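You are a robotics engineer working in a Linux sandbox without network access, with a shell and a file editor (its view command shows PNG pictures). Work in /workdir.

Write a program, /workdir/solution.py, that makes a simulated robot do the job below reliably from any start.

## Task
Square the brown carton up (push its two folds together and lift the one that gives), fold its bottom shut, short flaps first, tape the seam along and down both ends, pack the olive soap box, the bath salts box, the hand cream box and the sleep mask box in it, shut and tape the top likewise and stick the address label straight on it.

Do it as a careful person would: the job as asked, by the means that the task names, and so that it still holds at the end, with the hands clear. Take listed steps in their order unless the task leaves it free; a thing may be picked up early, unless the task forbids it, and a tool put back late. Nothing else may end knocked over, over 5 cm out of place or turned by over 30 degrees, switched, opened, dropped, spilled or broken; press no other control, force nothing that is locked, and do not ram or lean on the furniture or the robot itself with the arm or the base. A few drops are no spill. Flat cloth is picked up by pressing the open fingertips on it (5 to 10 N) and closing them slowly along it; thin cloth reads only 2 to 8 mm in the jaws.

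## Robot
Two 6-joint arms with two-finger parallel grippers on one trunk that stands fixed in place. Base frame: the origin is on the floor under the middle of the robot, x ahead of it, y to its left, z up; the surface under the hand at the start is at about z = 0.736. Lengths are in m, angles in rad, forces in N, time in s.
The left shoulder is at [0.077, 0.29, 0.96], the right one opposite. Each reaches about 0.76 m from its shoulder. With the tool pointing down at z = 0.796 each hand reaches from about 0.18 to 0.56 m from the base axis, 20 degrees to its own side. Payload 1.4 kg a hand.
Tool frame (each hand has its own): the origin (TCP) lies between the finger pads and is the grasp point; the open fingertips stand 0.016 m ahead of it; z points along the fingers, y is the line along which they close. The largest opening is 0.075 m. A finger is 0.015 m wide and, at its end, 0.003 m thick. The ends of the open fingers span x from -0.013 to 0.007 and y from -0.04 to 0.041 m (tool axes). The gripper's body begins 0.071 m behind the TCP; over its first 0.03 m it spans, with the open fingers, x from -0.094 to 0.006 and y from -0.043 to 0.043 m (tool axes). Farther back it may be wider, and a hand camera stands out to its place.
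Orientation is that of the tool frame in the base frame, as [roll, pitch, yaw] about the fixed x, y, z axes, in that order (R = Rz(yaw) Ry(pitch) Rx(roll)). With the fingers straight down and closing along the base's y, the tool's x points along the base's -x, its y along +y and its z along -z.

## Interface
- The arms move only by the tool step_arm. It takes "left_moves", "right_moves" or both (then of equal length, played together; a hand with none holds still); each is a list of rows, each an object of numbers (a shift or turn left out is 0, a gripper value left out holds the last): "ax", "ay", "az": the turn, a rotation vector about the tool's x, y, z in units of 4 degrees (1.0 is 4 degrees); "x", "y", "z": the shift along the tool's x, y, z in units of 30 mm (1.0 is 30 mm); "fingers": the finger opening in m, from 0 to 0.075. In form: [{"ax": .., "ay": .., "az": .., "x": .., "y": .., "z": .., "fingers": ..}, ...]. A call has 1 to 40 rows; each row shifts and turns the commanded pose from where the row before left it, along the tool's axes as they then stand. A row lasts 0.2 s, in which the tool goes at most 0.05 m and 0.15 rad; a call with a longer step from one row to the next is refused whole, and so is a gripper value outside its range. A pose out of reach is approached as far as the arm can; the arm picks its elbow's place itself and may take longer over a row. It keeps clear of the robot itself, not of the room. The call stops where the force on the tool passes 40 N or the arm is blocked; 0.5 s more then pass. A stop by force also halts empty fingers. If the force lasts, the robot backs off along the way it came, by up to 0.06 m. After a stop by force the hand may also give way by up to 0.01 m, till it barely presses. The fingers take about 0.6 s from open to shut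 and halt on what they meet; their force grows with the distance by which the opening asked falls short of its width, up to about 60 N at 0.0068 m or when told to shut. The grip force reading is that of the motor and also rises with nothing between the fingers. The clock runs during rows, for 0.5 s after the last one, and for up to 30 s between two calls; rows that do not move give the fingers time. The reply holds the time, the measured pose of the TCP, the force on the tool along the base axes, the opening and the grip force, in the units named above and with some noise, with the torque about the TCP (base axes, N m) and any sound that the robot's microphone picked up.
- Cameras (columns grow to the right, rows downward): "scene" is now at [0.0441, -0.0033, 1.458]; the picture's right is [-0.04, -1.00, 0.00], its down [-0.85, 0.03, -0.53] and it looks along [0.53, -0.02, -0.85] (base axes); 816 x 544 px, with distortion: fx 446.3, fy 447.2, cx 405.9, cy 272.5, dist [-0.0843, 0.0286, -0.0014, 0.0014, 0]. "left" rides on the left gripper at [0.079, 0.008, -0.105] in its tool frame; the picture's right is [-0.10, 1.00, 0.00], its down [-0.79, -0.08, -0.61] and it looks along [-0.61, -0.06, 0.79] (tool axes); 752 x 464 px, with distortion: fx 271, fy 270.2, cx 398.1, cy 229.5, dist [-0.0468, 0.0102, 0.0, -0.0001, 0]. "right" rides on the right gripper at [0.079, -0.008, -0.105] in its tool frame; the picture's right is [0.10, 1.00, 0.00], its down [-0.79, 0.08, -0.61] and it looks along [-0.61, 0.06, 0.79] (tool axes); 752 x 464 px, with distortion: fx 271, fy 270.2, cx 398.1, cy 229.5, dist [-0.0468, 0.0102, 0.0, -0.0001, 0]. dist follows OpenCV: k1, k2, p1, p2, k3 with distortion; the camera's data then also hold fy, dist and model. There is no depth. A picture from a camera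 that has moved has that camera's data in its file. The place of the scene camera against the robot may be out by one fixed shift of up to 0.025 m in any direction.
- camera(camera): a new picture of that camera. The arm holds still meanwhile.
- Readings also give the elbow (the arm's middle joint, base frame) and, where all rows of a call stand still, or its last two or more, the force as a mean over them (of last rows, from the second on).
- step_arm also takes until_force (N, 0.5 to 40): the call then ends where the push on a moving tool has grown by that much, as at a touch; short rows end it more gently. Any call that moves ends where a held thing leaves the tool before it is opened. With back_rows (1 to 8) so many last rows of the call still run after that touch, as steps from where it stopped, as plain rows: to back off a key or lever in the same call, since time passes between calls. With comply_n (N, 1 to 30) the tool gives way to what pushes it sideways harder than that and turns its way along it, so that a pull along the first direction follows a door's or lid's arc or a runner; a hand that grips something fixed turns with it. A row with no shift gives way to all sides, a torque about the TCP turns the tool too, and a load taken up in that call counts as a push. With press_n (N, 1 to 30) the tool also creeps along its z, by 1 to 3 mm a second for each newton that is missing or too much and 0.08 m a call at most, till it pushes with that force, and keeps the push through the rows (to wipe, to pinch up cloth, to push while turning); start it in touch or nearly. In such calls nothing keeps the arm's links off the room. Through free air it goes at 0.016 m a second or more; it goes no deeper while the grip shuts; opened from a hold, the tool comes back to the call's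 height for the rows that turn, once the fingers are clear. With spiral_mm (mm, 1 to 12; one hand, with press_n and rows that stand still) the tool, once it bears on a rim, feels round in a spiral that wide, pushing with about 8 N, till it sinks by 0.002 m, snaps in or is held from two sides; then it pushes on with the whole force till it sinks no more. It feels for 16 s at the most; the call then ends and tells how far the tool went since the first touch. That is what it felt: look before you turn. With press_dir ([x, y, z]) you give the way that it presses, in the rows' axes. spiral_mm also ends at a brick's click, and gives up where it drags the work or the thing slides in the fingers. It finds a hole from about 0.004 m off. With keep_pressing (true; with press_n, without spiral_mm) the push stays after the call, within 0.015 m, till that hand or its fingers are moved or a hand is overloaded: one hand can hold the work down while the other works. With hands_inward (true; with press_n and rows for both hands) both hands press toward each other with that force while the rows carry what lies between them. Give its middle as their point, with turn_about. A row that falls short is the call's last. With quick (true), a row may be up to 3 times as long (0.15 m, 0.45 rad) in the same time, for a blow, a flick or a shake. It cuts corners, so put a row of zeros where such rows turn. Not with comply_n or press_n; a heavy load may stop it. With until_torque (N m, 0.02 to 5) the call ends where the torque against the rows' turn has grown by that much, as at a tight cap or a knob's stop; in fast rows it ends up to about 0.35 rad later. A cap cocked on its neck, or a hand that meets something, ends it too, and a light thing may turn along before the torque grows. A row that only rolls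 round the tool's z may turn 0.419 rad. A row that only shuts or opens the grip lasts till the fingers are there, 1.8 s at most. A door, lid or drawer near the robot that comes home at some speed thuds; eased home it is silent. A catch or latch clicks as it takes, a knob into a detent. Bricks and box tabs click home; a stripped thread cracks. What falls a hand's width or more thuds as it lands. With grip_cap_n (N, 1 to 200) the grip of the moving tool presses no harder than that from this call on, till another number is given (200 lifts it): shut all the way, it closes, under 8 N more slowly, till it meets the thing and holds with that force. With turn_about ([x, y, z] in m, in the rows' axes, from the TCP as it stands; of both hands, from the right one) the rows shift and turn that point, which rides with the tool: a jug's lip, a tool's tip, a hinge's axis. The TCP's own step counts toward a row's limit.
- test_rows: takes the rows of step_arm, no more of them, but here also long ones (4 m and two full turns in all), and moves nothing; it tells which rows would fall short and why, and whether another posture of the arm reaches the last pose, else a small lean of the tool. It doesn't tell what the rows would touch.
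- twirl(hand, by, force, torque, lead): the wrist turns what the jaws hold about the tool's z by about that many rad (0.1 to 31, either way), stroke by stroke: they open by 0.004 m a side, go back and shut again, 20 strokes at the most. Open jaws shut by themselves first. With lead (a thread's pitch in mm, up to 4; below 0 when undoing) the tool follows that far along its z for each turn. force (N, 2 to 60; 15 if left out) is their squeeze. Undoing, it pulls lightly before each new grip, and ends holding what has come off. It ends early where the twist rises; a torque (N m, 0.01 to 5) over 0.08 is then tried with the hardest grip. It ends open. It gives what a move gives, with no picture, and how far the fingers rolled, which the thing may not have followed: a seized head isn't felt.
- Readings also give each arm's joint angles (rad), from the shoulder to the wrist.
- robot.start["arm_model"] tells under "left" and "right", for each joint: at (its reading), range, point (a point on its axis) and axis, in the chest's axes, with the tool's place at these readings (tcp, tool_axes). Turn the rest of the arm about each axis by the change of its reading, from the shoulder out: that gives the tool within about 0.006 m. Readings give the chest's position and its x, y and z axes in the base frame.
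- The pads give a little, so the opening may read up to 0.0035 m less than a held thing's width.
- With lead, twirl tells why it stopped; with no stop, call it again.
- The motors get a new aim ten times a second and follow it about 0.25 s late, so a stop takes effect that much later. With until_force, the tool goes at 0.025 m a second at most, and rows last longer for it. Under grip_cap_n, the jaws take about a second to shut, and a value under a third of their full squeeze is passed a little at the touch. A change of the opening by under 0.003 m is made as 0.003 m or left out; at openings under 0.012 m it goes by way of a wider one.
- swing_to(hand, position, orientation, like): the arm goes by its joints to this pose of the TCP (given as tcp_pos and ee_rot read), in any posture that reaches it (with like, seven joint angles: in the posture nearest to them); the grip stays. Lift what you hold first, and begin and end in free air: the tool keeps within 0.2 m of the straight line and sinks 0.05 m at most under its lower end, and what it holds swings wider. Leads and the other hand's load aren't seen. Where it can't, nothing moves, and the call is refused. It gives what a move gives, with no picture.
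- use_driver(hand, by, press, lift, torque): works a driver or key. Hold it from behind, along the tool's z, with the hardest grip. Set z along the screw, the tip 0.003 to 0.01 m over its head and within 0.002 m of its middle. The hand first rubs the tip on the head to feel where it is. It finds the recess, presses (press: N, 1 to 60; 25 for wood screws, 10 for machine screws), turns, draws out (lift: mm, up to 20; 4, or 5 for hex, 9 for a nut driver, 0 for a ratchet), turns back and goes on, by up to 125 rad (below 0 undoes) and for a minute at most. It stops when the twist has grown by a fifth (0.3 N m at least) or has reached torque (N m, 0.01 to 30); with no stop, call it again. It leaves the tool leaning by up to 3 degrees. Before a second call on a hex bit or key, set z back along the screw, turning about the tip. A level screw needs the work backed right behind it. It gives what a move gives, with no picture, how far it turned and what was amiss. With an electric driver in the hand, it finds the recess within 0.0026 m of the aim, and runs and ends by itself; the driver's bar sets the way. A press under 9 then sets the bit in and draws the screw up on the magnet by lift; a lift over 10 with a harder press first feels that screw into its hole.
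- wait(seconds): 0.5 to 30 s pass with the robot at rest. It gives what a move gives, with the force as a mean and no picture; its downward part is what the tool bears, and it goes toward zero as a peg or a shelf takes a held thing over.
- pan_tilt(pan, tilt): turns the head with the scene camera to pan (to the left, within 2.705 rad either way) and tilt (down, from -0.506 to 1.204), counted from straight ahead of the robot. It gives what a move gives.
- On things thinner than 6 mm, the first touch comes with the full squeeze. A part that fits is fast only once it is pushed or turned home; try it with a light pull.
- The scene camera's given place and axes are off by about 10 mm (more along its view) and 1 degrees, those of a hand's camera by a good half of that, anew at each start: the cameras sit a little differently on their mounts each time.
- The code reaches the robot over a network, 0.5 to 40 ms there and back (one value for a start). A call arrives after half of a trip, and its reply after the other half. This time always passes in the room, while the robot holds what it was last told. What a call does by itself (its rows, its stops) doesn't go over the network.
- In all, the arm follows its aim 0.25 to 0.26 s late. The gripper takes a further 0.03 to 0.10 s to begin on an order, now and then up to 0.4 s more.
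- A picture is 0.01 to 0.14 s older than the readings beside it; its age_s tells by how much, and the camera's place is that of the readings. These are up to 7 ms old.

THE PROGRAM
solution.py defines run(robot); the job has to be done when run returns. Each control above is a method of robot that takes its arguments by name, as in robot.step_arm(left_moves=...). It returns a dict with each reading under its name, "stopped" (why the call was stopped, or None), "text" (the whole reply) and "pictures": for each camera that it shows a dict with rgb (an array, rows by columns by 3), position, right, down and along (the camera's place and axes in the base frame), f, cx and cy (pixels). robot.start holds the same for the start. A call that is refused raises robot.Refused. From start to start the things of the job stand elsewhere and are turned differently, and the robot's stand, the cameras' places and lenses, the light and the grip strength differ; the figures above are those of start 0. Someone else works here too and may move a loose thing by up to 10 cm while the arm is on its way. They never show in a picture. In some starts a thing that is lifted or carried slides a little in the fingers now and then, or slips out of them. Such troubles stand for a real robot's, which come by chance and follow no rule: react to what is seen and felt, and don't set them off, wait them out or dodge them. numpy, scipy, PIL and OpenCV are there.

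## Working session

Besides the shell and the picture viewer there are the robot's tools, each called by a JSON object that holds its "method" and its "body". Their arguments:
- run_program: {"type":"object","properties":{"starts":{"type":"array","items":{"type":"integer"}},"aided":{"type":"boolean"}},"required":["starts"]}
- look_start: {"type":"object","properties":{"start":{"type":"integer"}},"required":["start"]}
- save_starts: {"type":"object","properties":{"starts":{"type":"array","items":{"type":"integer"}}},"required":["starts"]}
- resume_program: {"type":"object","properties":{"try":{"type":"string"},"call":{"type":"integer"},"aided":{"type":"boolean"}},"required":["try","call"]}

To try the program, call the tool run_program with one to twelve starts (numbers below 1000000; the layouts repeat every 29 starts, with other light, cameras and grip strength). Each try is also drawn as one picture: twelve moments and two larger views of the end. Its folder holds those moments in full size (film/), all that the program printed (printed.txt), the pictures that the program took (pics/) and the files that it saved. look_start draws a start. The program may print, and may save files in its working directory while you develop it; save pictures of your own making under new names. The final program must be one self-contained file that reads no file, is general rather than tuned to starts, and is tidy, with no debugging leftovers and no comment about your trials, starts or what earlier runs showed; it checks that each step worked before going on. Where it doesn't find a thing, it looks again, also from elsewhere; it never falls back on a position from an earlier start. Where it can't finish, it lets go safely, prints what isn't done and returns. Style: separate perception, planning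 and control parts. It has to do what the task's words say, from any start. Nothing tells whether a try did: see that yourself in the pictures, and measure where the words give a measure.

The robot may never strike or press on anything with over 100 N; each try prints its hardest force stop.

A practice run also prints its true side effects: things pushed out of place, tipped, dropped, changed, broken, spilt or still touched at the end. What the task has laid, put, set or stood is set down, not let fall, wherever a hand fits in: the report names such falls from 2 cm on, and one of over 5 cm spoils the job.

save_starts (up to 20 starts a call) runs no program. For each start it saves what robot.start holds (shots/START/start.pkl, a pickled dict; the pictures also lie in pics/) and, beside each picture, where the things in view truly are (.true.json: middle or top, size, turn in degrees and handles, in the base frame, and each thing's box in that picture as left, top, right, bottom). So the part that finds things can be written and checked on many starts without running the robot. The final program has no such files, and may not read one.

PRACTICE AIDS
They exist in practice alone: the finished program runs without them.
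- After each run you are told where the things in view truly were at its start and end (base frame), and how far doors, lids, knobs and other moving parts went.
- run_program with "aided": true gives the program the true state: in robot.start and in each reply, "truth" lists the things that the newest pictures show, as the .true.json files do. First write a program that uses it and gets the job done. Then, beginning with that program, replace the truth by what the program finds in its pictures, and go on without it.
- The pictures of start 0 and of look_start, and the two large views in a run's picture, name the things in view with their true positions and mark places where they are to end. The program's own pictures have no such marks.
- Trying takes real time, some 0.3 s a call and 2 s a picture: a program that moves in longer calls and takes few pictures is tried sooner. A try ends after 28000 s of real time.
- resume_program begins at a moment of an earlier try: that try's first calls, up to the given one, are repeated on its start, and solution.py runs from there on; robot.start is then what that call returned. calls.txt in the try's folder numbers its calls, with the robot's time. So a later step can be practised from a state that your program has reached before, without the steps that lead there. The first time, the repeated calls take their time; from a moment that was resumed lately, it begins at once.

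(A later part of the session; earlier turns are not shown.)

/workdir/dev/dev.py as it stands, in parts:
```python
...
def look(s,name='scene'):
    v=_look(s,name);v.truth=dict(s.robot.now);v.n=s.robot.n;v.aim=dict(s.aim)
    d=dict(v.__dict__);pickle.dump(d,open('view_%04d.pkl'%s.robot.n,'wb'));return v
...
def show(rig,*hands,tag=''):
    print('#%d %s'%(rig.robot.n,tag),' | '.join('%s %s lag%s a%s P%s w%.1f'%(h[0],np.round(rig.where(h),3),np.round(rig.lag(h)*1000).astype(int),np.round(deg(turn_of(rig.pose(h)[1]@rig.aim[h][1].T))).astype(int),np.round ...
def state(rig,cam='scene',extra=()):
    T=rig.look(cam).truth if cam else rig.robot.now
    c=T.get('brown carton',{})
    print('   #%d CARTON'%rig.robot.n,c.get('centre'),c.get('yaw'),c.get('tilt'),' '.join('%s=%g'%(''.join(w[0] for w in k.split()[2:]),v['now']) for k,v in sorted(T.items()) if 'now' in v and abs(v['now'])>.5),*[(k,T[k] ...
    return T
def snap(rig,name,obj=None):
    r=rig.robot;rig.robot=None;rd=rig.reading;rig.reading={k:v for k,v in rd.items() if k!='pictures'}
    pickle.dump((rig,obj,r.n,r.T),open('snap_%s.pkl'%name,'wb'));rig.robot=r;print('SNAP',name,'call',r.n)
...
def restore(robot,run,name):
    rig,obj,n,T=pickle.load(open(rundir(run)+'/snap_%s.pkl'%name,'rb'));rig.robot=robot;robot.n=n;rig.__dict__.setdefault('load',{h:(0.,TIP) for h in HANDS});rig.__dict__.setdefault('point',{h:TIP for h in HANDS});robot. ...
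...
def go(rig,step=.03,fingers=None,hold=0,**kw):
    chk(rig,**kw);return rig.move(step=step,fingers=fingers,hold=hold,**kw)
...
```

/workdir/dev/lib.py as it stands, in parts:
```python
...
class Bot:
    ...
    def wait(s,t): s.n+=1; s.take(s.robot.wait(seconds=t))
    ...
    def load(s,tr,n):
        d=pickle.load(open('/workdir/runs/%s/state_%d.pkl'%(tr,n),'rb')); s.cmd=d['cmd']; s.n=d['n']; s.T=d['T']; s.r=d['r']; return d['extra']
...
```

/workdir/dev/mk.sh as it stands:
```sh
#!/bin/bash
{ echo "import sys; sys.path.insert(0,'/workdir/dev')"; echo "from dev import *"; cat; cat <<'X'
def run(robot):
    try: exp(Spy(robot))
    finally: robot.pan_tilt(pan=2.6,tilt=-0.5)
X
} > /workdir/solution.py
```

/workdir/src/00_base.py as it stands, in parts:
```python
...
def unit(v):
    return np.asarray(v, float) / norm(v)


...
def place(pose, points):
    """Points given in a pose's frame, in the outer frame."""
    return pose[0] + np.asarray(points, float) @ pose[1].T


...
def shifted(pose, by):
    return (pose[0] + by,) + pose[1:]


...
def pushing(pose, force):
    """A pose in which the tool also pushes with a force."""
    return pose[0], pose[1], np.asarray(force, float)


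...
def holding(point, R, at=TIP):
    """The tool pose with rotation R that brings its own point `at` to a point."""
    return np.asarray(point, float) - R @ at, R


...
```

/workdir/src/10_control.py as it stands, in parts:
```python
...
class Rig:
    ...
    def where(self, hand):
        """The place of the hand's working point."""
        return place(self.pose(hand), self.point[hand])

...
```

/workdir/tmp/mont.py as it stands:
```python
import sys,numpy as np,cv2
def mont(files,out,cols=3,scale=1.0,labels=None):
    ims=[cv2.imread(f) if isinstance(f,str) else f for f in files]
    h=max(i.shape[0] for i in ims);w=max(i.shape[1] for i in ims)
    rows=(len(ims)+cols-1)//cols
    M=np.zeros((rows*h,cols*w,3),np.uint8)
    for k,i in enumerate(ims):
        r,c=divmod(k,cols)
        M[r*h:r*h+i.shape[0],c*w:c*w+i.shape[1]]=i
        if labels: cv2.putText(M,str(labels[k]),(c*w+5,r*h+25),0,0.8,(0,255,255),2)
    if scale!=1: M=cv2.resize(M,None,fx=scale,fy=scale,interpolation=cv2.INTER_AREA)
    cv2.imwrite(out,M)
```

View /workdir/start0/pics/000_scene.png

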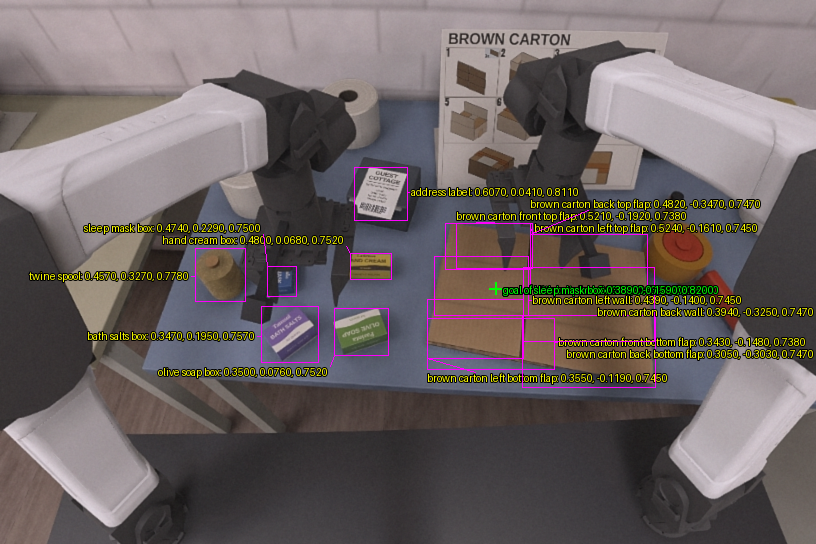

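```bash
cd /workdir && cat runs/021_start14/printed.txt | cut -c1-260; ls runs/021_start14; cat dev/v.py dev/dry.py; python3 - <<'E'
import json
d=json.load(open([f for f in __import__('glob').glob('shots/14/pics/*scene*.true.json')][0]))
for t in d['things']: print(t)
print([k for k in d if k!='things'])
E
```

```text
#51  l [ 0.422 -0.028  0.741] lag[ 3 -5  0] a[-1  0  0] P[ 0 -7 -2] w0.0 | r [ 0.407 -0.408  0.743] lag[3 3 1] a[2 0 0] P[0 7 1] w0.0
   #52 CARTON None None None bw=178 lw=2 rw=2
#53 10 l [ 0.422 -0.028  0.741] lag[ 4 -5  0] a[-1  0  0] P[ 0 -9 -4] w0.0 | r [ 0.407 -0.407  0.763] lag[4 4 1] a[ 1 -1  0] P[0 9 1] w0.0
   #53 CARTON None None None bw=178 lw=2 rw=2
#54 15 l [ 0.422 -0.028  0.741] lag[ 3 -5  0] a[-1  0  0] P[ -1 -14  -3] w0.0 | r [ 0.408 -0.406  0.765] lag[4 5 4] a[2 0 0] P[ 1 13 -1] w0.0
   #54 CARTON None None None bw=178 lw=2 rw=2
#55 20 l [ 0.423 -0.029  0.742] lag[ 4 -6  0] a[-1  0  0] P[ -1 -19  -4] w0.0 | r [ 0.408 -0.405  0.766] lag[4 6 4] a[2 0 0] P[ 1 18 -2] w0.0
   #55 CARTON None None None bw=178 lw=2.1 rw=2
#56 25 l [ 0.422 -0.03   0.741] lag[ 4 -6  0] a[-1  0  0] P[ -1 -24  -3] w0.0 | r [ 0.408 -0.404  0.766] lag[5 7 4] a[2 0 0] P[ 1 23 -3] w0.0
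   #56 CARTON None None None bw=178 lw=2.1 rw=2.1
#57 30 l [ 0.423 -0.03   0.741] lag[ 4 -7  0] a[-1 -1  0] P[ -2 -28  -2] w0.0 | r [ 0.408 -0.402  0.767] lag[5 9 6] a[2 0 0] P[ 0 24 -3] w0.0
   #57 CARTON None None None bw=178 lw=2.1 rw=2.1
   #62 CARTON [0.415, -0.134, 0.743] -92.0 0 bw=178 lw=2 rw=2
#69  l [ 0.415 -0.029  0.739] lag[-3 -6 -2] a[-1  0  0] P[ 0 -6 -2] w0.0 | r [ 0.403 -0.408  0.74 ] lag[-1  3 -1] a[ 1  0 -1] P[0 7 0] w0.0
   #70 CARTON [0.414, -0.135, 0.743] -92.0 0 bw=178 lw=2 rw=2
#71 10 l [ 0.415 -0.029  0.739] lag[-2 -6 -2] a[-1  0  0] P[ 0 -9 -4] w0.0 | r [ 0.404 -0.406  0.76 ] lag[ 0  4 -1] a[1 0 0] P[0 9 0] w0.0
   #71 CARTON [0.415, -0.135, 0.748] -92.0 3 bw=178 lw=2 rw=2
#72 15 l [ 0.415 -0.029  0.74 ] lag[-2 -7 -1] a[-1  0  0] P[  0 -14  -4] w0.0 | r [ 0.404 -0.405  0.762] lag[0 5 1] a[1 0 0] P[ 0 14 -2] w0.0
   #72 CARTON [0.415, -0.135, 0.749] -92.0 3 bw=178 lw=2 rw=2
#73 20 l [ 0.415 -0.03   0.739] lag[-2 -7 -2] a[0 0 0] P[  0 -19  -4] w0.0 | r [ 0.404 -0.404  0.764] lag[1 6 3] a[1 0 0] P[ 1 19 -3] w0.0
   #73 CARTON [0.415, -0.134, 0.75] -92.0 4 bw=178 lw=2 rw=2
#74 25 l [ 0.415 -0.03   0.739] lag[-2 -7 -2] a[-1  0  0] P[ -1 -24  -3] w0.0 | r [ 0.405 -0.403  0.765] lag[1 7 4] a[1 0 0] P[ 0 23 -4] w0.0
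   #74 CARTON [0.415, -0.134, 0.75] -92.0 4 bw=178 lw=2 rw=2
#75 30 l [ 0.415 -0.031  0.74 ] lag[-2 -8 -1] a[-1  0  0] P[ -1 -29  -3] w0.0 | r [ 0.405 -0.402  0.765] lag[2 8 4] a[2 0 0] P[-1 24 -5] w0.0
   #75 CARTON [0.415, -0.134, 0.75] -92.0 4 bw=178 lw=2 rw=2
   #80 CARTON [0.415, -0.135, 0.743] -92.0 0 bw=178 lw=2 rw=2
#87  l [ 0.416 -0.026  0.739] lag[ 0 -3 -2] a[-1  1  0] P[ 0 -7 -3] w0.0 | r [ 0.403 -0.404  0.744] lag[0 7 3] a[2 0 0] P[0 6 0] w0.0
   #88 CARTON [0.415, -0.132, 0.743] -92.0 0 bw=178 lw=2 rw=2
#89 10 l [ 0.416 -0.026  0.739] lag[-1 -3 -2] a[0 1 0] P[ 0 -9 -4] w0.0 | r [ 0.406 -0.403  0.765] lag[4 8 4] a[ 2 -1  0] P[ 0  8 -1] w0.0
   #89 CARTON [0.416, -0.132, 0.749] -92.0 3 bw=178 lw=2 rw=2
#90 15 l [ 0.416 -0.027  0.739] lag[-1 -4 -2] a[0 1 0] P[  0 -14  -4] w0.0 | r [ 0.407 -0.402  0.766] lag[4 9 5] a[ 2 -1  0] P[ 0 13 -2] w0.0
   #90 CARTON [0.416, -0.132, 0.75] -92.0 4 bw=178 lw=2 rw=2
#91 20 l [ 0.416 -0.027  0.74 ] lag[ 0 -4 -1] a[0 1 0] P[  0 -19  -3] w0.0 | r [ 0.406 -0.402  0.768] lag[ 4 10  7] a[ 2 -1  0] P[ 0 18 -3] w0.0
   #91 CARTON [0.416, -0.132, 0.75] -92.0 4 bw=178 lw=2 rw=2
#92 25 l [ 0.416 -0.028  0.739] lag[ 0 -4 -2] a[0 1 0] P[ -1 -24  -3] w0.0 | r [ 0.406 -0.4    0.77 ] lag[ 3 11  9] a[ 2 -1  0] P[ 0 24 -3] w0.0
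   #92 CARTON [0.416, -0.132, 0.751] -92.0 4 bw=178 lw=2 rw=2
#93 30 l [ 0.416 -0.029  0.739] lag[ 0 -5 -2] a[0 1 0] P[ -1 -29  -3] w0.0 | r [ 0.405 -0.397  0.772] lag[ 2 14 11] a[3 0 0] P[-1 26 -5] w0.0
   #93 CARTON [0.415, -0.132, 0.743] -92.0 0 bw=166.9 lw=13.1 rw=13.1
SNAP popped call 95
calls.txt
film
film.png
log.pkl
pics
printed.txt
snap_popped.pkl
solution.py
view_0052.pkl
view_0058.pkl
view_0059.pkl
view_0062.pkl
view_0070.pkl
view_0076.pkl
view_0077.pkl
view_0080.pkl
view_0088.pkl
view_0094.pkl
view_0095.pkl
from dev import *
import argparse
ap=argparse.ArgumentParser();ap.add_argument('run',nargs='?');ap.add_argument('-s',default=':');ap.add_argument('-c',type=int,default=4);ap.add_argument('-z',type=float,default=1);ap.add_argument('--hz',type=float);ap.add_argument('--crop',default='250,60,750,440');ap.add_argument('--hcrop');ap.add_argument('-n');ap.add_argument('-k');ap.add_argument('--noflip',action='store_true')
a=ap.parse_args()
run=a.run or sorted(os.listdir('/workdir/runs'))[-1]
fs=sorted(glob.glob(rundir(run)+'/view_*.pkl'))
if a.k: fs=[f for f in fs if any((lambda r:int(r[0])<=int(f[-8:-4])<=int(r[-1]))(k.split('-')) for k in a.k.split(','))]
V=[loadview(f) for f in fs]
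if a.n: V=[v for v in V if v.name in a.n.split(',')]
V=eval('V[%s]'%a.s);ims=[]
for v in V:
    im=bgr(v);cr=a.crop if v.name=='scene' else a.hcrop;z=a.z if v.name=='scene' else (a.hz or a.z*(1 if a.hcrop else .665))
    if cr: x0,y0,x1,y1=map(int,cr.split(','));im=im[y0:y1,x0:x1]
    if v.name!='scene' and not a.noflip: im=im[::-1,::-1]
    ims.append(cv2.resize(im,None,fx=z,fy=z,interpolation=cv2.INTER_CUBIC if z>1 else cv2.INTER_AREA))
mont(ims,'/workdir/tmp/m0.png',min(a.c,len(ims)),1,[v.n for v in V])
"dry run of solution.py with an ideal robot: prints slack warnings only"
import sys;sys.path.insert(0,'/workdir/dev')
import dev
from dev import *
def follow(s,paths,fingers=None,hold=0):
    for h,p in paths.items():
        sl=min(s.arm[h].slack(x) for x in p)
        if sl<0: print('  path slack',h,round(sl,2))
        s.aim[h]=p[-1]
    return True
Rig.follow=follow;Rig.pose=lambda s,h:s.aim[h];Rig.settle=lambda s,*a,**k:None;Rig.look=lambda s,n='scene':types.SimpleNamespace(truth=s.robot.T);Rig.turn_head=lambda *a:None;Rig.wait=lambda *a:None
Rig.anchor=lambda *a:None;dev.gunerr=lambda *a:None;dev.regun=lambda r,t:t;dev.show=lambda *a,**k:None;dev.state=lambda rig,*a,**k:rig.robot.T;dev.snap=lambda *a,**k:None
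ns={};exec(open('/workdir/solution.py').read(),ns);ns['exp'](types.SimpleNamespace(T={},now={},n=0))
{'name': 'brown carton', 'centre': [0.415, -0.135, 0.743], 'size': [0.22, 0.101, 0.004], 'yaw': -92.0, 'tilt': 0, 'foot_top_z': [0.741, 0.744]}
{'name': 'olive soap box', 'centre': [0.365, 0.076, 0.757], 'size': [0.081, 0.052, 0.032], 'yaw': 79.0, 'tilt': 0, 'foot_top_z': [0.741, 0.773], 'box': [362, 289, 402, 321]}
{'name': 'brown carton inside', 'top': [0.371, -0.133, 0.824], 'size': [0.208, 0.148], 'yaw': -92.0}
{'name': 'bath salts box', 'centre': [0.437, 0.221, 0.763], 'size': [0.076, 0.049, 0.043], 'yaw': 77.0, 'tilt': 0, 'foot_top_z': [0.741, 0.784], 'box': [301, 260, 342, 292]}
{'name': 'hand cream box', 'centre': [0.474, 0.082, 0.757], 'size': [0.092, 0.037, 0.032], 'yaw': 60.0, 'tilt': 0, 'foot_top_z': [0.741, 0.773], 'box': [361, 247, 402, 280]}
{'name': 'sleep mask box', 'centre': [0.337, 0.208, 0.755], 'size': [0.081, 0.054, 0.028], 'yaw': 159.0, 'tilt': 0, 'foot_top_z': [0.741, 0.769], 'box': [302, 295, 343, 339]}
{'name': 'address label', 'centre': [0.608, 0.067, 0.816], 'size': [0.076, 0.114, 0.0], 'yaw': -90.0, 'tilt': 0, 'foot_top_z': [0.815, 0.817], 'box': [372, 188, 404, 223]}
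{'name': 'brown carton left bottom flap', 'centre': [0.329, -0.101, 0.749], 'handles': [[0.296, -0.125, 0.75]], 'moves': 'turns', 'axis': [-0.04, -1.0, 0.03], 'pivot': [0.37, -0.103, 0.749], 'now': 0.0, 'shut_open': [90.0, 0.0], 'box': [427, 303, 499, 340]}
{'name': 'brown carton front bottom flap', 'centre': [0.324, -0.131, 0.743], 'handles': [[0.293, -0.094, 0.743]], 'moves': 'turns', 'axis': [0.04, 1.0, 0.0], 'pivot': [0.365, -0.133, 0.743], 'now': 0.0, 'shut_open': [90.0, 0.0], 'box': [427, 308, 525, 344]}
{'name': 'brown carton left wall', 'centre': [0.416, -0.104, 0.749], 'moves': 'turns', 'axis': [-1.0, 0.04, 0.0], 'pivot': [0.413, -0.184, 0.75], 'now': 2.0, 'shut_open': [90.0, 0.0], 'box': [426, 268, 496, 306]}
{'name': 'brown carton back bottom flap', 'centre': [0.318, -0.291, 0.752], 'handles': [[0.284, -0.325, 0.752]], 'moves': 'turns', 'axis': [-0.04, -1.0, 0.0], 'pivot': [0.358, -0.292, 0.752], 'now': 0.0, 'shut_open': [90.0, 0.0], 'box': [498, 306, 599, 345]}
{'name': 'brown carton back wall', 'centre': [0.409, -0.294, 0.752], 'moves': 'turns', 'axis': [-1.0, 0.04, 0.0], 'pivot': [0.405, -0.404, 0.75], 'now': 178.0, 'shut_open': [90.0, 0.0], 'box': [492, 268, 592, 311]}
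{'name': 'brown carton left top flap', 'centre': [0.504, -0.108, 0.749], 'handles': [[0.536, -0.109, 0.749]], 'moves': 'turns', 'axis': [0.04, 1.0, -0.03], 'pivot': [0.463, -0.106, 0.749], 'now': 0.0, 'shut_open': [90.0, 0.0], 'box': [427, 241, 492, 270]}
{'name': 'twine spool', 'centre': [0.407, 0.32, 0.786], 'size': [0.062, 0.062, 0.091], 'yaw': -87.0, 'tilt': 0, 'foot_top_z': [0.741, 0.832], 'box': [256, 276, 295, 302]}
{'name': 'brown carton front top flap', 'centre': [0.507, -0.138, 0.743], 'handles': [[0.539, -0.139, 0.743]], 'moves': 'turns', 'axis': [-0.04, -1.0, 0.0], 'pivot': [0.466, -0.137, 0.743], 'now': 0.0, 'shut_open': [90.0, 0.0], 'box': [427, 240, 494, 270]}
{'name': 'brown carton back top flap', 'centre': [0.5, -0.298, 0.752], 'handles': [[0.533, -0.299, 0.752]], 'moves': 'turns', 'axis': [0.04, 1.0, 0.0], 'pivot': [0.46, -0.296, 0.752], 'now': 0.0, 'shut_open': [90.0, 0.0], 'box': [492, 243, 582, 272]}
['time_s']
```

```bash
cd /workdir && dev/mk.sh <<'E'
def exp(robot):
    rig,F=restore(robot,'021','popped')
    ex,ey=F[1][:,0],F[1][:,1]
    L=rig.aim['left'][:2];R=rig.aim['right'][:2];RR=R[1]
    c0=rig.where('right');R=holding(c0,RR)
    go(rig,left=pushing(L,-UP*2+ex*3),right=pushing(R,-ex*3),step=.004);show(rig);state(rig,None)
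    arc=lambda a:.16*(ex*np.cos(rad(a))+UP*np.sin(rad(a)))
    def at(a,f):
        d=-unit(.22*ex+arc(a))
        go(rig,left=pushing(L,-UP*2+ex*f*abs(d@ex)),right=pushing(holding(c0+arc(a)-arc(13.1),RR),d*f+UP*.5),step=.008)
    for f in (2,4,6,8):
        at(17,f);show(rig,tag=f);state(rig,None)
    for a,f in ((25,6),(40,4),(60,3)):
        at(a,f);show(rig,tag=a);state(rig,None)
    state(rig);rig.look('right')
    snap(rig,'sixty',F)
    p=c0+arc(60)-arc(13.1)
    for a in (75,90):
        q=p+ex*.16*(np.cos(rad(a))-.5)+UP*.006
        go(rig,left=pushing(L,-UP*2+ex*1),right=pushing(holding(q,RR),-ex*1),step=.008);show(rig,tag=a);state(rig,None)
    state(rig)
    go(rig,left=pushing(L,-UP*2),right=holding(q+ex*.1,RR),step=.008);state(rig,None);rig.wait(5);state(rig)
E
python3 dev/dry.py
```

```text
(no output)
```

{"method": "resume_program", "body": {"try": "021_start14", "call": 95, "aided": true}}

```text
start 14: the program ran to its end; ended at 148 s after 17 calls; force stops 0; side effects: none; picture: runs/022_start14/film.png
truly, at the start (base frame, m): brown carton middle [0.415, -0.135, 0.743], turned -92.0 degrees; olive soap box middle [0.365, 0.076, 0.757], turned 79.0 degrees; brown carton inside top [0.371, -0.133, 0.824], turned -92.0 degrees; bath salts box middle [0.437, 0.221, 0.763], turned 77.0 degrees; hand cream box middle [0.474, 0.082, 0.757], turned 60.0 degrees; sleep mask box middle [0.337, 0.208, 0.755], turned 159.0 degrees; address label middle [0.608, 0.067, 0.816], turned -90.0 degrees; brown carton left bottom flap middle [0.329, -0.101, 0.749], turned to 0.0 degrees (shut 90.0, open 0.0); brown carton front bottom flap middle [0.324, -0.131, 0.743], turned to 0.0 degrees (shut 90.0, open 0.0); brown carton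 left wall middle [0.416, -0.104, 0.749], turned to 2.0 degrees (shut 90.0, open 0.0); brown carton back bottom flap middle [0.318, -0.291, 0.752], turned to 0.0 degrees (shut 90.0, open 0.0); brown carton back wall middle [0.409, -0.294, 0.752], turned to 178.0 degrees (shut 90.0, open 0.0); brown carton left top flap middle [0.504, -0.108, 0.749], turned to 0.0 degrees (shut 90.0, open 0.0); twine spool middle [0.407, 0.32, 0.786], turned -87.0 degrees; brown carton front top flap middle [0.507, -0.138, 0.743], turned to 0.0 degrees (shut 90.0, open 0.0); brown carton back top flap middle [0.5, -0.298, 0.752], turned to 0.0 degrees (shut 90.0, open 0.0)
truly, at the end (base frame, m): olive soap box middle [0.365, 0.076, 0.757], turned 79.0 degrees; brown carton inside top [0.372, -0.131, 0.824], turned -92.0 degrees; bath salts box middle [0.437, 0.221, 0.763], turned 77.0 degrees; hand cream box middle [0.474, 0.082, 0.757], turned 60.0 degrees; sleep mask box middle [0.337, 0.208, 0.755], turned 159.0 degrees; address label middle [0.608, 0.067, 0.816], turned -90.0 degrees; brown carton left wall middle [0.418, -0.091, 0.786], turned to 29.5 degrees (shut 90.0, open 0.0); brown carton back wall middle [0.412, -0.272, 0.825], turned to 150.5 degrees (shut 90.0, open 0.0); brown carton left bottom flap middle [0.33, -0.089, 0.786], turned to -0.0 degrees (shut 90.0, open 0.0); brown carton left top flap middle [0.505, -0.095, 0.785], turned to 1.5 degrees (shut 90.0, open 0.0); brown carton right wall middle [0.41, -0.313, 0.782], turned to 29.5 degrees (shut 90.0, open 0.0); brown carton back top flap middle [0.503, -0.275, 0.825], turned to 0.0 degrees (shut 90.0, open 0.0); brown carton back bottom flap middle [0.32, -0.269, 0.825], turned to -0.0 degrees (shut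 90.0, open 0.0); brown carton right top flap middle [0.498, -0.316, 0.782], turned to -0.1 degrees (shut 90.0, open 0.0); brown carton front bottom flap middle [0.325, -0.13, 0.743], turned to 0.2 degrees (shut 90.0, open 0.0); brown carton right bottom flap middle [0.323, -0.31, 0.782], turned to -0.0 degrees (shut 90.0, open 0.0)
truly, parts that move: brown carton left bottom flap turns from 90 (shut) to 0 (open) degrees: 0 at the start, 0 to 0 on the way, -0 at the end; brown carton front bottom flap turns from 90 (shut) to 0 (open) degrees: 0 at the start, 0 to 0.2 on the way, 0.2 at the end; brown carton left wall turns from 90 (shut) to 0 (open) degrees: 2 at the start, 2 to 91.8 on the way, 29.5 at the end; brown carton back bottom flap turns from 90 (shut) to 0 (open) degrees: 0 at the start, 0 to 0 on the way, -0 at the end; brown carton back wall turns from 90 (shut) to 0 (open) degrees: 178 at the start, 88.2 to 178 on the way, 150.5 at the end; brown carton left top flap turns from 90 (shut) to 0 (open) degrees: 0 at the start, 0 to 2.7 on the way, 1.5 at the end; brown carton front top flap turns from 90 (shut) to 0 (open) degrees: 0 at the start, 0 to 0.1 on the way, 0.1 at the end; brown carton back top flap turns from 90 (shut) to 0 (open) degrees: 0 at the start, 0 to 0 on the way, 0 at the end
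#96  l [ 0.416 -0.025  0.739] lag[ 0 -2 -2] a[0 1 0] P[ 0 -3 -1] w0.0 | r [ 0.403 -0.403  0.773] lag[-2 -5  1] a[-1  0  0] P[1 4 1] w0.0
   #96 CARTON None None None bw=172.9 lw=7.1 rw=7.1
#97 2 l [ 0.416 -0.026  0.739] lag[ 0 -2 -2] a[0 1 0] P[ 0 -2 -1] w0.0 | r [ 0.408 -0.402  0.784] lag[ 3 -8  2] a[-1 -1  0] P[0 3 0] w0.0
   #97 CARTON None None None bw=174.2 lw=5.8 rw=5.8
#98 4 l [ 0.416 -0.026  0.739] lag[ 0 -2 -2] a[0 1 0] P[ 0 -4 -1] w0.0 | r [ 0.408 -0.401  0.785] lag[ 3 -7  3] a[-1 -1  0] P[ 0  5 -1] w0.0
   #98 CARTON None None None bw=174.2 lw=5.8 rw=5.8
#99 6 l [ 0.416 -0.026  0.74 ] lag[ 0 -2 -1] a[0 1 0] P[ 0 -6 -1] w0.0 | r [ 0.408 -0.401  0.786] lag[ 3 -7  4] a[-1 -1  0] P[ 0  7 -1] w0.0
   #99 CARTON None None None bw=174.2 lw=5.8 rw=5.8
#100 8 l [ 0.416 -0.026  0.74 ] lag[ 0 -3 -1] a[0 1 0] P[ 0 -8 -1] w0.0 | r [ 0.409 -0.401  0.786] lag[ 4 -7  4] a[-1 -1  0] P[ 1  9 -2] w0.0
   #100 CARTON None None None bw=174.2 lw=5.8 rw=5.8
#101 25 l [ 0.416 -0.026  0.739] lag[ 0 -2 -2] a[0 1 0] P[ 0 -6 -1] w0.0 | r [ 0.411 -0.397  0.808] lag[  5 -11   5] a[-2 -2  0] P[ 0  8 -2] w0.0
   #101 CARTON None None None bw=174.2 lw=5.8 rw=5.8
#102 40 l [ 0.416 -0.025  0.739] lag[ 0 -1 -2] a[0 1 0] P[ 0 -4 -1] w0.0 | r [ 0.415 -0.388  0.844] lag[  9 -25   6] a[-4 -3  0] P[ 0  8 -3] w0.0
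   #102 CARTON None None None bw=174.2 lw=5.8 rw=5.8
#103 60 l [ 0.417 -0.025  0.74 ] lag[ 0 -1 -1] a[0 1 0] P[ 0 -3 -1] w0.0 | r [ 0.416 -0.33   0.883] lag[ 8 -9  9] a[-3 -2  1] P[ 0  6 -4] w0.0
   #103 CARTON None None None bw=121.9 lw=58.1 rw=58.1
   #104 CARTON [0.418, -0.133, 0.746] -91.0 1 bw=121.3 lw=58.7 rw=58.7
SNAP sixty call 105
#106 75 l [ 0.416 -0.025  0.739] lag[ 0 -1 -2] a[0 1 0] P[ 0 -1 -1] w0.0 | r [ 0.411 -0.286  0.885] lag[ 2 -3  5] a[-1 -1  0] P[ 0  2 -1] w0.0
   #106 CARTON [0.416, -0.133, 0.744] -92.0 1 bw=102.7 lw=77.3 rw=77.3
#107 90 l [ 0.416 -0.025  0.739] lag[ 0 -1 -2] a[0 1 0] P[ 0 -1 -1] w0.0 | r [ 0.409 -0.255  0.885] lag[ -1 -14   5] a[-2  0  0] P[ 0  4 -2] w0.0
   #107 CARTON [0.414, -0.142, 0.744] -93.0 1 bw=88.2 ltf=2.7 lw=91.8 rw=91.8
   #108 CARTON [0.414, -0.142, 0.744] -93.0 1 bw=88.2 ltf=2.7 lw=91.8 rw=91.8
   #109 CARTON [0.416, -0.133, 0.743] -92.0 0 bw=150.5 ltf=1.5 lw=29.5 rw=29.5
   #111 CARTON [0.416, -0.133, 0.743] -92.0 0 bw=150.5 ltf=1.5 lw=29.5 rw=29.5
```

```bash
cd /workdir && python3 dev/v.py 022 -c 2
```

```text
(no output)
```

View /workdir/tmp/m0.png

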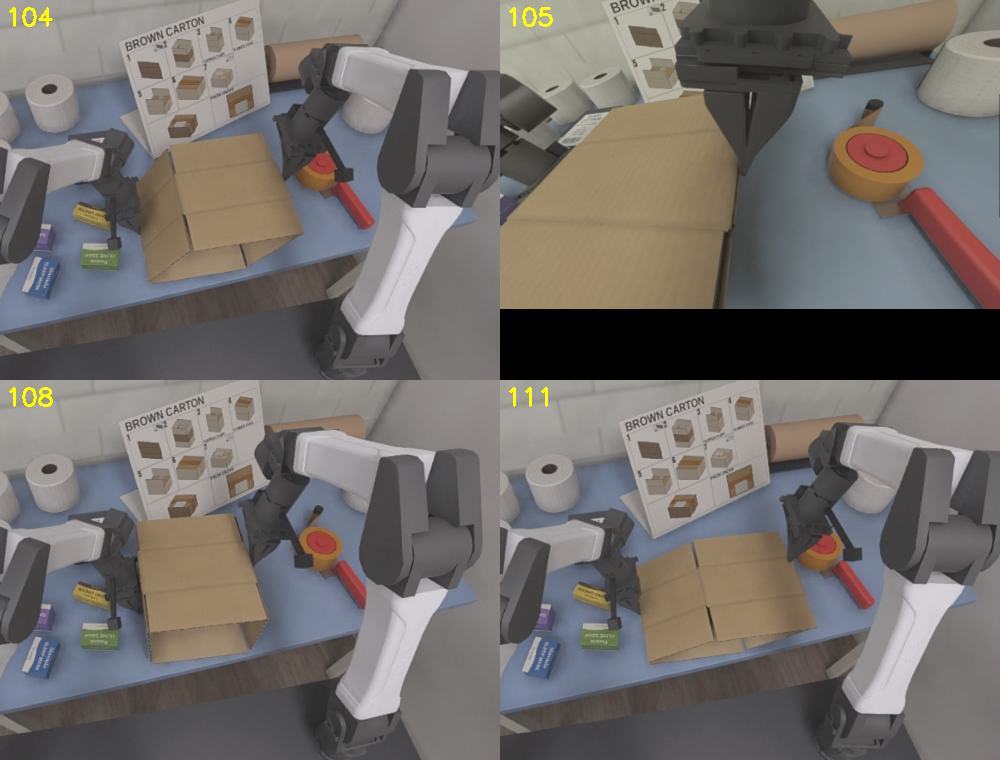

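```bash
cd /workdir && ls tmp | head -50; python3 - <<'E'
import sys;sys.path.insert(0,'dev')
from dev import *
import json
ims=[]
for s in range(29):
    for f in glob.glob(f'shots/{s}/pics/*scene*.png'):
        ims.append(cv2.imread(f)[0:230,330:720])
mont(ims[:20],'tmp/m0.png',4,1,list(range(20)))
E
```

```text
__pycache__
c1.py
c2.py
c3.py
c4.py
c5.py
fit_007_start0.pkl
fit_007_start7.pkl
k.py
k2.py
kin0.py
lay.py
m0.png
m1.png
mont.py
sight.pkl
summ.py
t.py
z.py
```

View /workdir/tmp/m0.png

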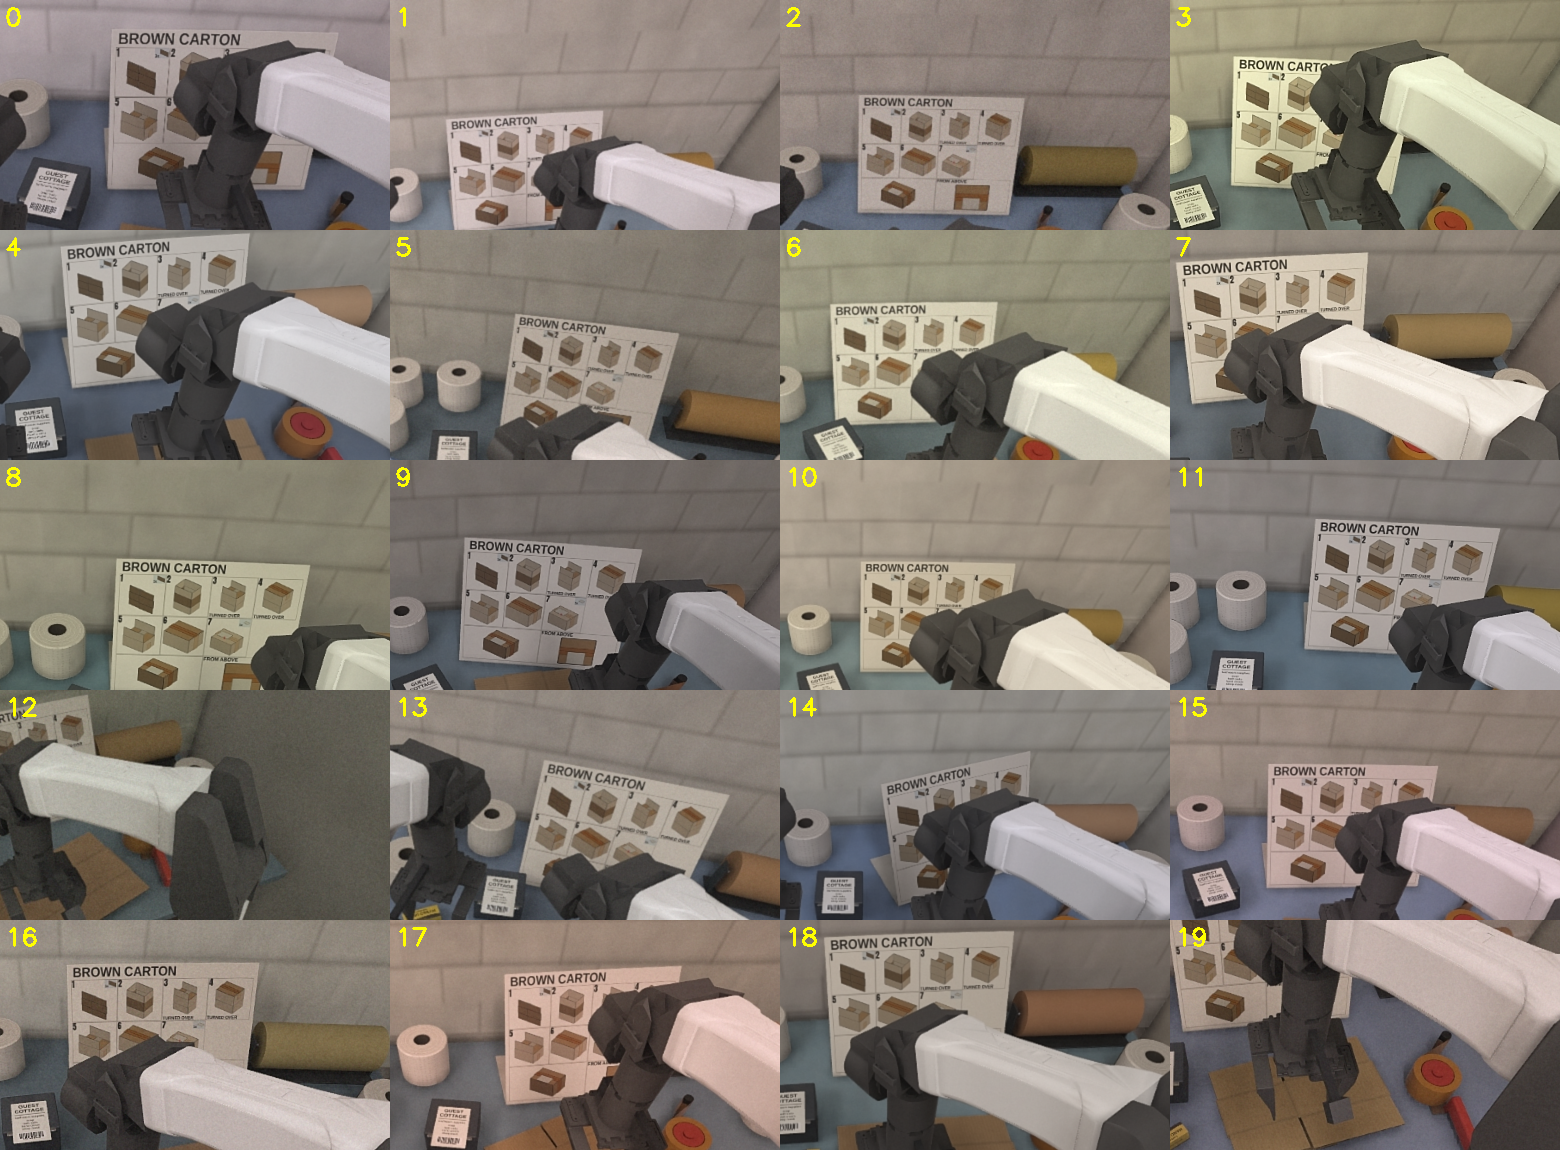

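```bash
cd /workdir
dev/mk.sh <<'E'
def exp(robot):
    rig,F=restore(robot,'022','sixty')
    ex,ey=F[1][:,0],F[1][:,1]
    L=rig.aim['left'][:2];RR=rig.aim['right'][1]
    B=place(F,(.03,0,.004))
    def on(a,r,out=.008):
        a=rad(a);return holding(B+r*(ex*np.cos(a)+UP*np.sin(a))+out*(ex*np.sin(a)-UP*np.cos(a)),RR)
    go(rig,left=pushing(L,-UP*2+ex*1),right=pushing(on(75,.145),-ex*1),step=.008)
    go(rig,left=pushing(L,-UP*2+ex*1),right=pushing(on(82,.135),-ex*1-UP*.5),step=.008);show(rig);state(rig,None)
    go(rig,left=[shifted(L,-ex*.01+UP*.01),shifted(L,-ex*.03+UP*.07),shifted(L,-ex*.2+UP*.2)],step=.01);state(rig)
    for top in (110,120,130,140):
        go(rig,right=[pushing(on(a,.13),-ex*.6-UP*.5) for a in range(90,top+1,10)],step=.008);show(rig,'right',tag=top);state(rig,None)
        go(rig,right=[on(a,.13) for a in range(top,79,-10)],step=.008);show(rig,'right');T=state(rig,None)
        if T['brown carton left wall']['now']>86: break
    go(rig,right=on(60,.13),step=.008);state(rig,None);rig.wait(10);state(rig);snap(rig,'square',F)
E
python3 dev/dry.py 2>&1 | head -3
```

```text
(no output)
```

{"method": "resume_program", "body": {"try": "022_start14", "call": 105, "aided": true}}

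```text
start 14: the program ran to its end; ended at 184 s after 16 calls; force stops 0; side effects: none; picture: runs/023_start14/film.png
truly, at the start (base frame, m): brown carton middle [0.415, -0.135, 0.743], turned -92.0 degrees; olive soap box middle [0.365, 0.076, 0.757], turned 79.0 degrees; brown carton inside top [0.371, -0.133, 0.824], turned -92.0 degrees; bath salts box middle [0.437, 0.221, 0.763], turned 77.0 degrees; hand cream box middle [0.474, 0.082, 0.757], turned 60.0 degrees; sleep mask box middle [0.337, 0.208, 0.755], turned 159.0 degrees; address label middle [0.608, 0.067, 0.816], turned -90.0 degrees; brown carton left bottom flap middle [0.329, -0.101, 0.749], turned to 0.0 degrees (shut 90.0, open 0.0); brown carton front bottom flap middle [0.324, -0.131, 0.743], turned to 0.0 degrees (shut 90.0, open 0.0); brown carton left wall middle [0.416, -0.104, 0.749], turned to 2.0 degrees (shut 90.0, open 0.0); brown carton back bottom flap middle [0.318, -0.291, 0.752], turned to 0.0 degrees (shut 90.0, open 0.0); brown carton back wall middle [0.409, -0.294, 0.752], turned to 178.0 degrees (shut 90.0, open 0.0); brown carton left top flap middle [0.504, -0.108, 0.749], turned to 0.0 degrees (shut 90.0, open 0.0); twine spool middle [0.407, 0.32, 0.786], turned -87.0 degrees; brown carton front top flap middle [0.507, -0.138, 0.743], turned to 0.0 degrees (shut 90.0, open 0.0); brown carton back top flap middle [0.5, -0.298, 0.752], turned to 0.0 degrees (shut 90.0, open 0.0)
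truly, at the end (base frame, m): brown carton middle [0.412, -0.025, 0.764], turned -93.0 degrees; olive soap box middle [0.365, 0.076, 0.757], turned 79.0 degrees; brown carton inside top [0.367, -0.039, 0.844], turned -93.0 degrees; bath salts box middle [0.437, 0.221, 0.763], turned 77.0 degrees; hand cream box middle [0.474, 0.082, 0.757], turned 60.0 degrees; sleep mask box middle [0.337, 0.208, 0.755], turned 159.0 degrees; address label middle [0.608, 0.067, 0.816], turned -90.0 degrees; brown carton back wall middle [0.405, -0.184, 0.787], turned to 162.0 degrees (shut 90.0, open 0.0); brown carton right wall middle [0.404, -0.213, 0.752], turned to 18.0 degrees (shut 90.0, open 0.0); brown carton back top flap middle [0.496, -0.189, 0.787], turned to 0.1 degrees (shut 90.0, open 0.0); brown carton right bottom flap middle [0.316, -0.209, 0.752], turned to 0.7 degrees (shut 90.0, open 0.0); brown carton back bottom flap middle [0.314, -0.18, 0.787], turned to -0.0 degrees (shut 90.0, open 0.0); twine spool middle [0.407, 0.32, 0.786], turned -87.0 degrees; red tape gun middle [0.476, -0.514, 0.77], turned 8.0 degrees; brown carton left wall middle [0.414, 0.003, 0.799], turned to 18.0 degrees (shut 90.0, open 0.0); brown carton left top flap middle [0.501, -0.001, 0.799], turned to 0.1 degrees (shut 90.0, open 0.0)
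truly, parts that move: brown carton left bottom flap turns from 90 (shut) to 0 (open) degrees: 0 at the start, 0 to 0 on the way, -0 at the end; brown carton front bottom flap turns from 90 (shut) to 0 (open) degrees: 0 at the start, 0 to 0.3 on the way, 0.3 at the end; brown carton left wall turns from 90 (shut) to 0 (open) degrees: 2 at the start, 2 to 80.5 on the way, 18 at the end; brown carton back bottom flap turns from 90 (shut) to 0 (open) degrees: 0 at the start, 0 to 0 on the way, -0 at the end; brown carton back wall turns from 90 (shut) to 0 (open) degrees: 178 at the start, 99.5 to 178 on the way, 162 at the end; brown carton left top flap turns from 90 (shut) to 0 (open) degrees: 0 at the start, 0 to 0.1 on the way, 0.1 at the end; brown carton front top flap turns from 90 (shut) to 0 (open) degrees: 0 at the start, 0 to 0.8 on the way, 0.8 at the end; brown carton back top flap turns from 90 (shut) to 0 (open) degrees: 0 at the start, 0 to 0.1 on the way, 0.1 at the end
#107  l [ 0.416 -0.024  0.739] lag[ 0 -1 -2] a[0 1 0] P[ 0 -1 -1] w0.0 | r [ 0.41  -0.277  0.882] lag[ 2 -2  5] a[-1 -1  0] P[ 0  2 -1] w0.0
   #107 CARTON [0.415, -0.133, 0.744] -92.0 1 bw=99.5 lw=80.5 rw=80.5
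   #109 CARTON [0.412, -0.025, 0.764] -93.0 11 bw=162 lw=18 rbf=0.7 rw=18
#110 110 r [ 0.409 -0.205  0.87 ] lag[-1  5  1] a[1 0 0] P[ 0 -1  1] w0.0
   #110 CARTON [0.412, -0.025, 0.764] -93.0 11 bw=162 ftf=0.8 lw=18 rbf=0.7 rw=18
#111  r [ 0.407 -0.276  0.874] lag[0 1 3] a[0 0 0] P[0 0 1] w0.0
   #111 CARTON [0.412, -0.025, 0.764] -93.0 11 bw=162 lw=18 rbf=0.7 rw=18
#112 120 r [ 0.411 -0.185  0.864] lag[1 4 3] a[ 1 -1  0] P[0 0 0] w0.0
   #112 CARTON [0.412, -0.025, 0.764] -93.0 11 bw=162 ftf=0.8 lw=18 rbf=0.7 rw=18
#113  r [ 0.406 -0.277  0.874] lag[-1  1  4] a[0 0 0] P[0 0 1] w0.0
   #113 CARTON [0.412, -0.025, 0.764] -93.0 11 bw=162 lw=18 rbf=0.7 rw=18
#114 130 r [ 0.412 -0.166  0.851] lag[1 4 2] a[1 0 0] P[0 0 0] w0.0
   #114 CARTON [0.412, -0.025, 0.764] -93.0 11 bw=162 ftf=0.8 lw=18 rbf=0.7 rw=18
#115  r [ 0.407 -0.277  0.875] lag[0 1 5] a[0 0 0] P[0 0 0] w0.0
   #115 CARTON [0.412, -0.025, 0.764] -93.0 11 bw=162 lw=18 rbf=0.7 rw=18
#116 140 r [ 0.413 -0.15   0.838] lag[1 3 4] a[ 1 -1  0] P[0 0 0] w0.0
   #116 CARTON [0.412, -0.025, 0.764] -93.0 11 bw=162 ftf=0.8 lw=18 rbf=0.7 rw=18
#117  r [ 0.41  -0.276  0.876] lag[3 1 5] a[ 0 -1  0] P[ 0  0 -1] w0.0
   #117 CARTON [0.412, -0.025, 0.764] -93.0 11 bw=162 lw=18 rbf=0.7 rw=18
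   #118 CARTON [0.412, -0.025, 0.764] -93.0 11 bw=162 lw=18 rbf=0.7 rw=18
   #120 CARTON [0.412, -0.025, 0.764] -93.0 11 bw=162 lw=18 rbf=0.7 rw=18
SNAP square call 120
```

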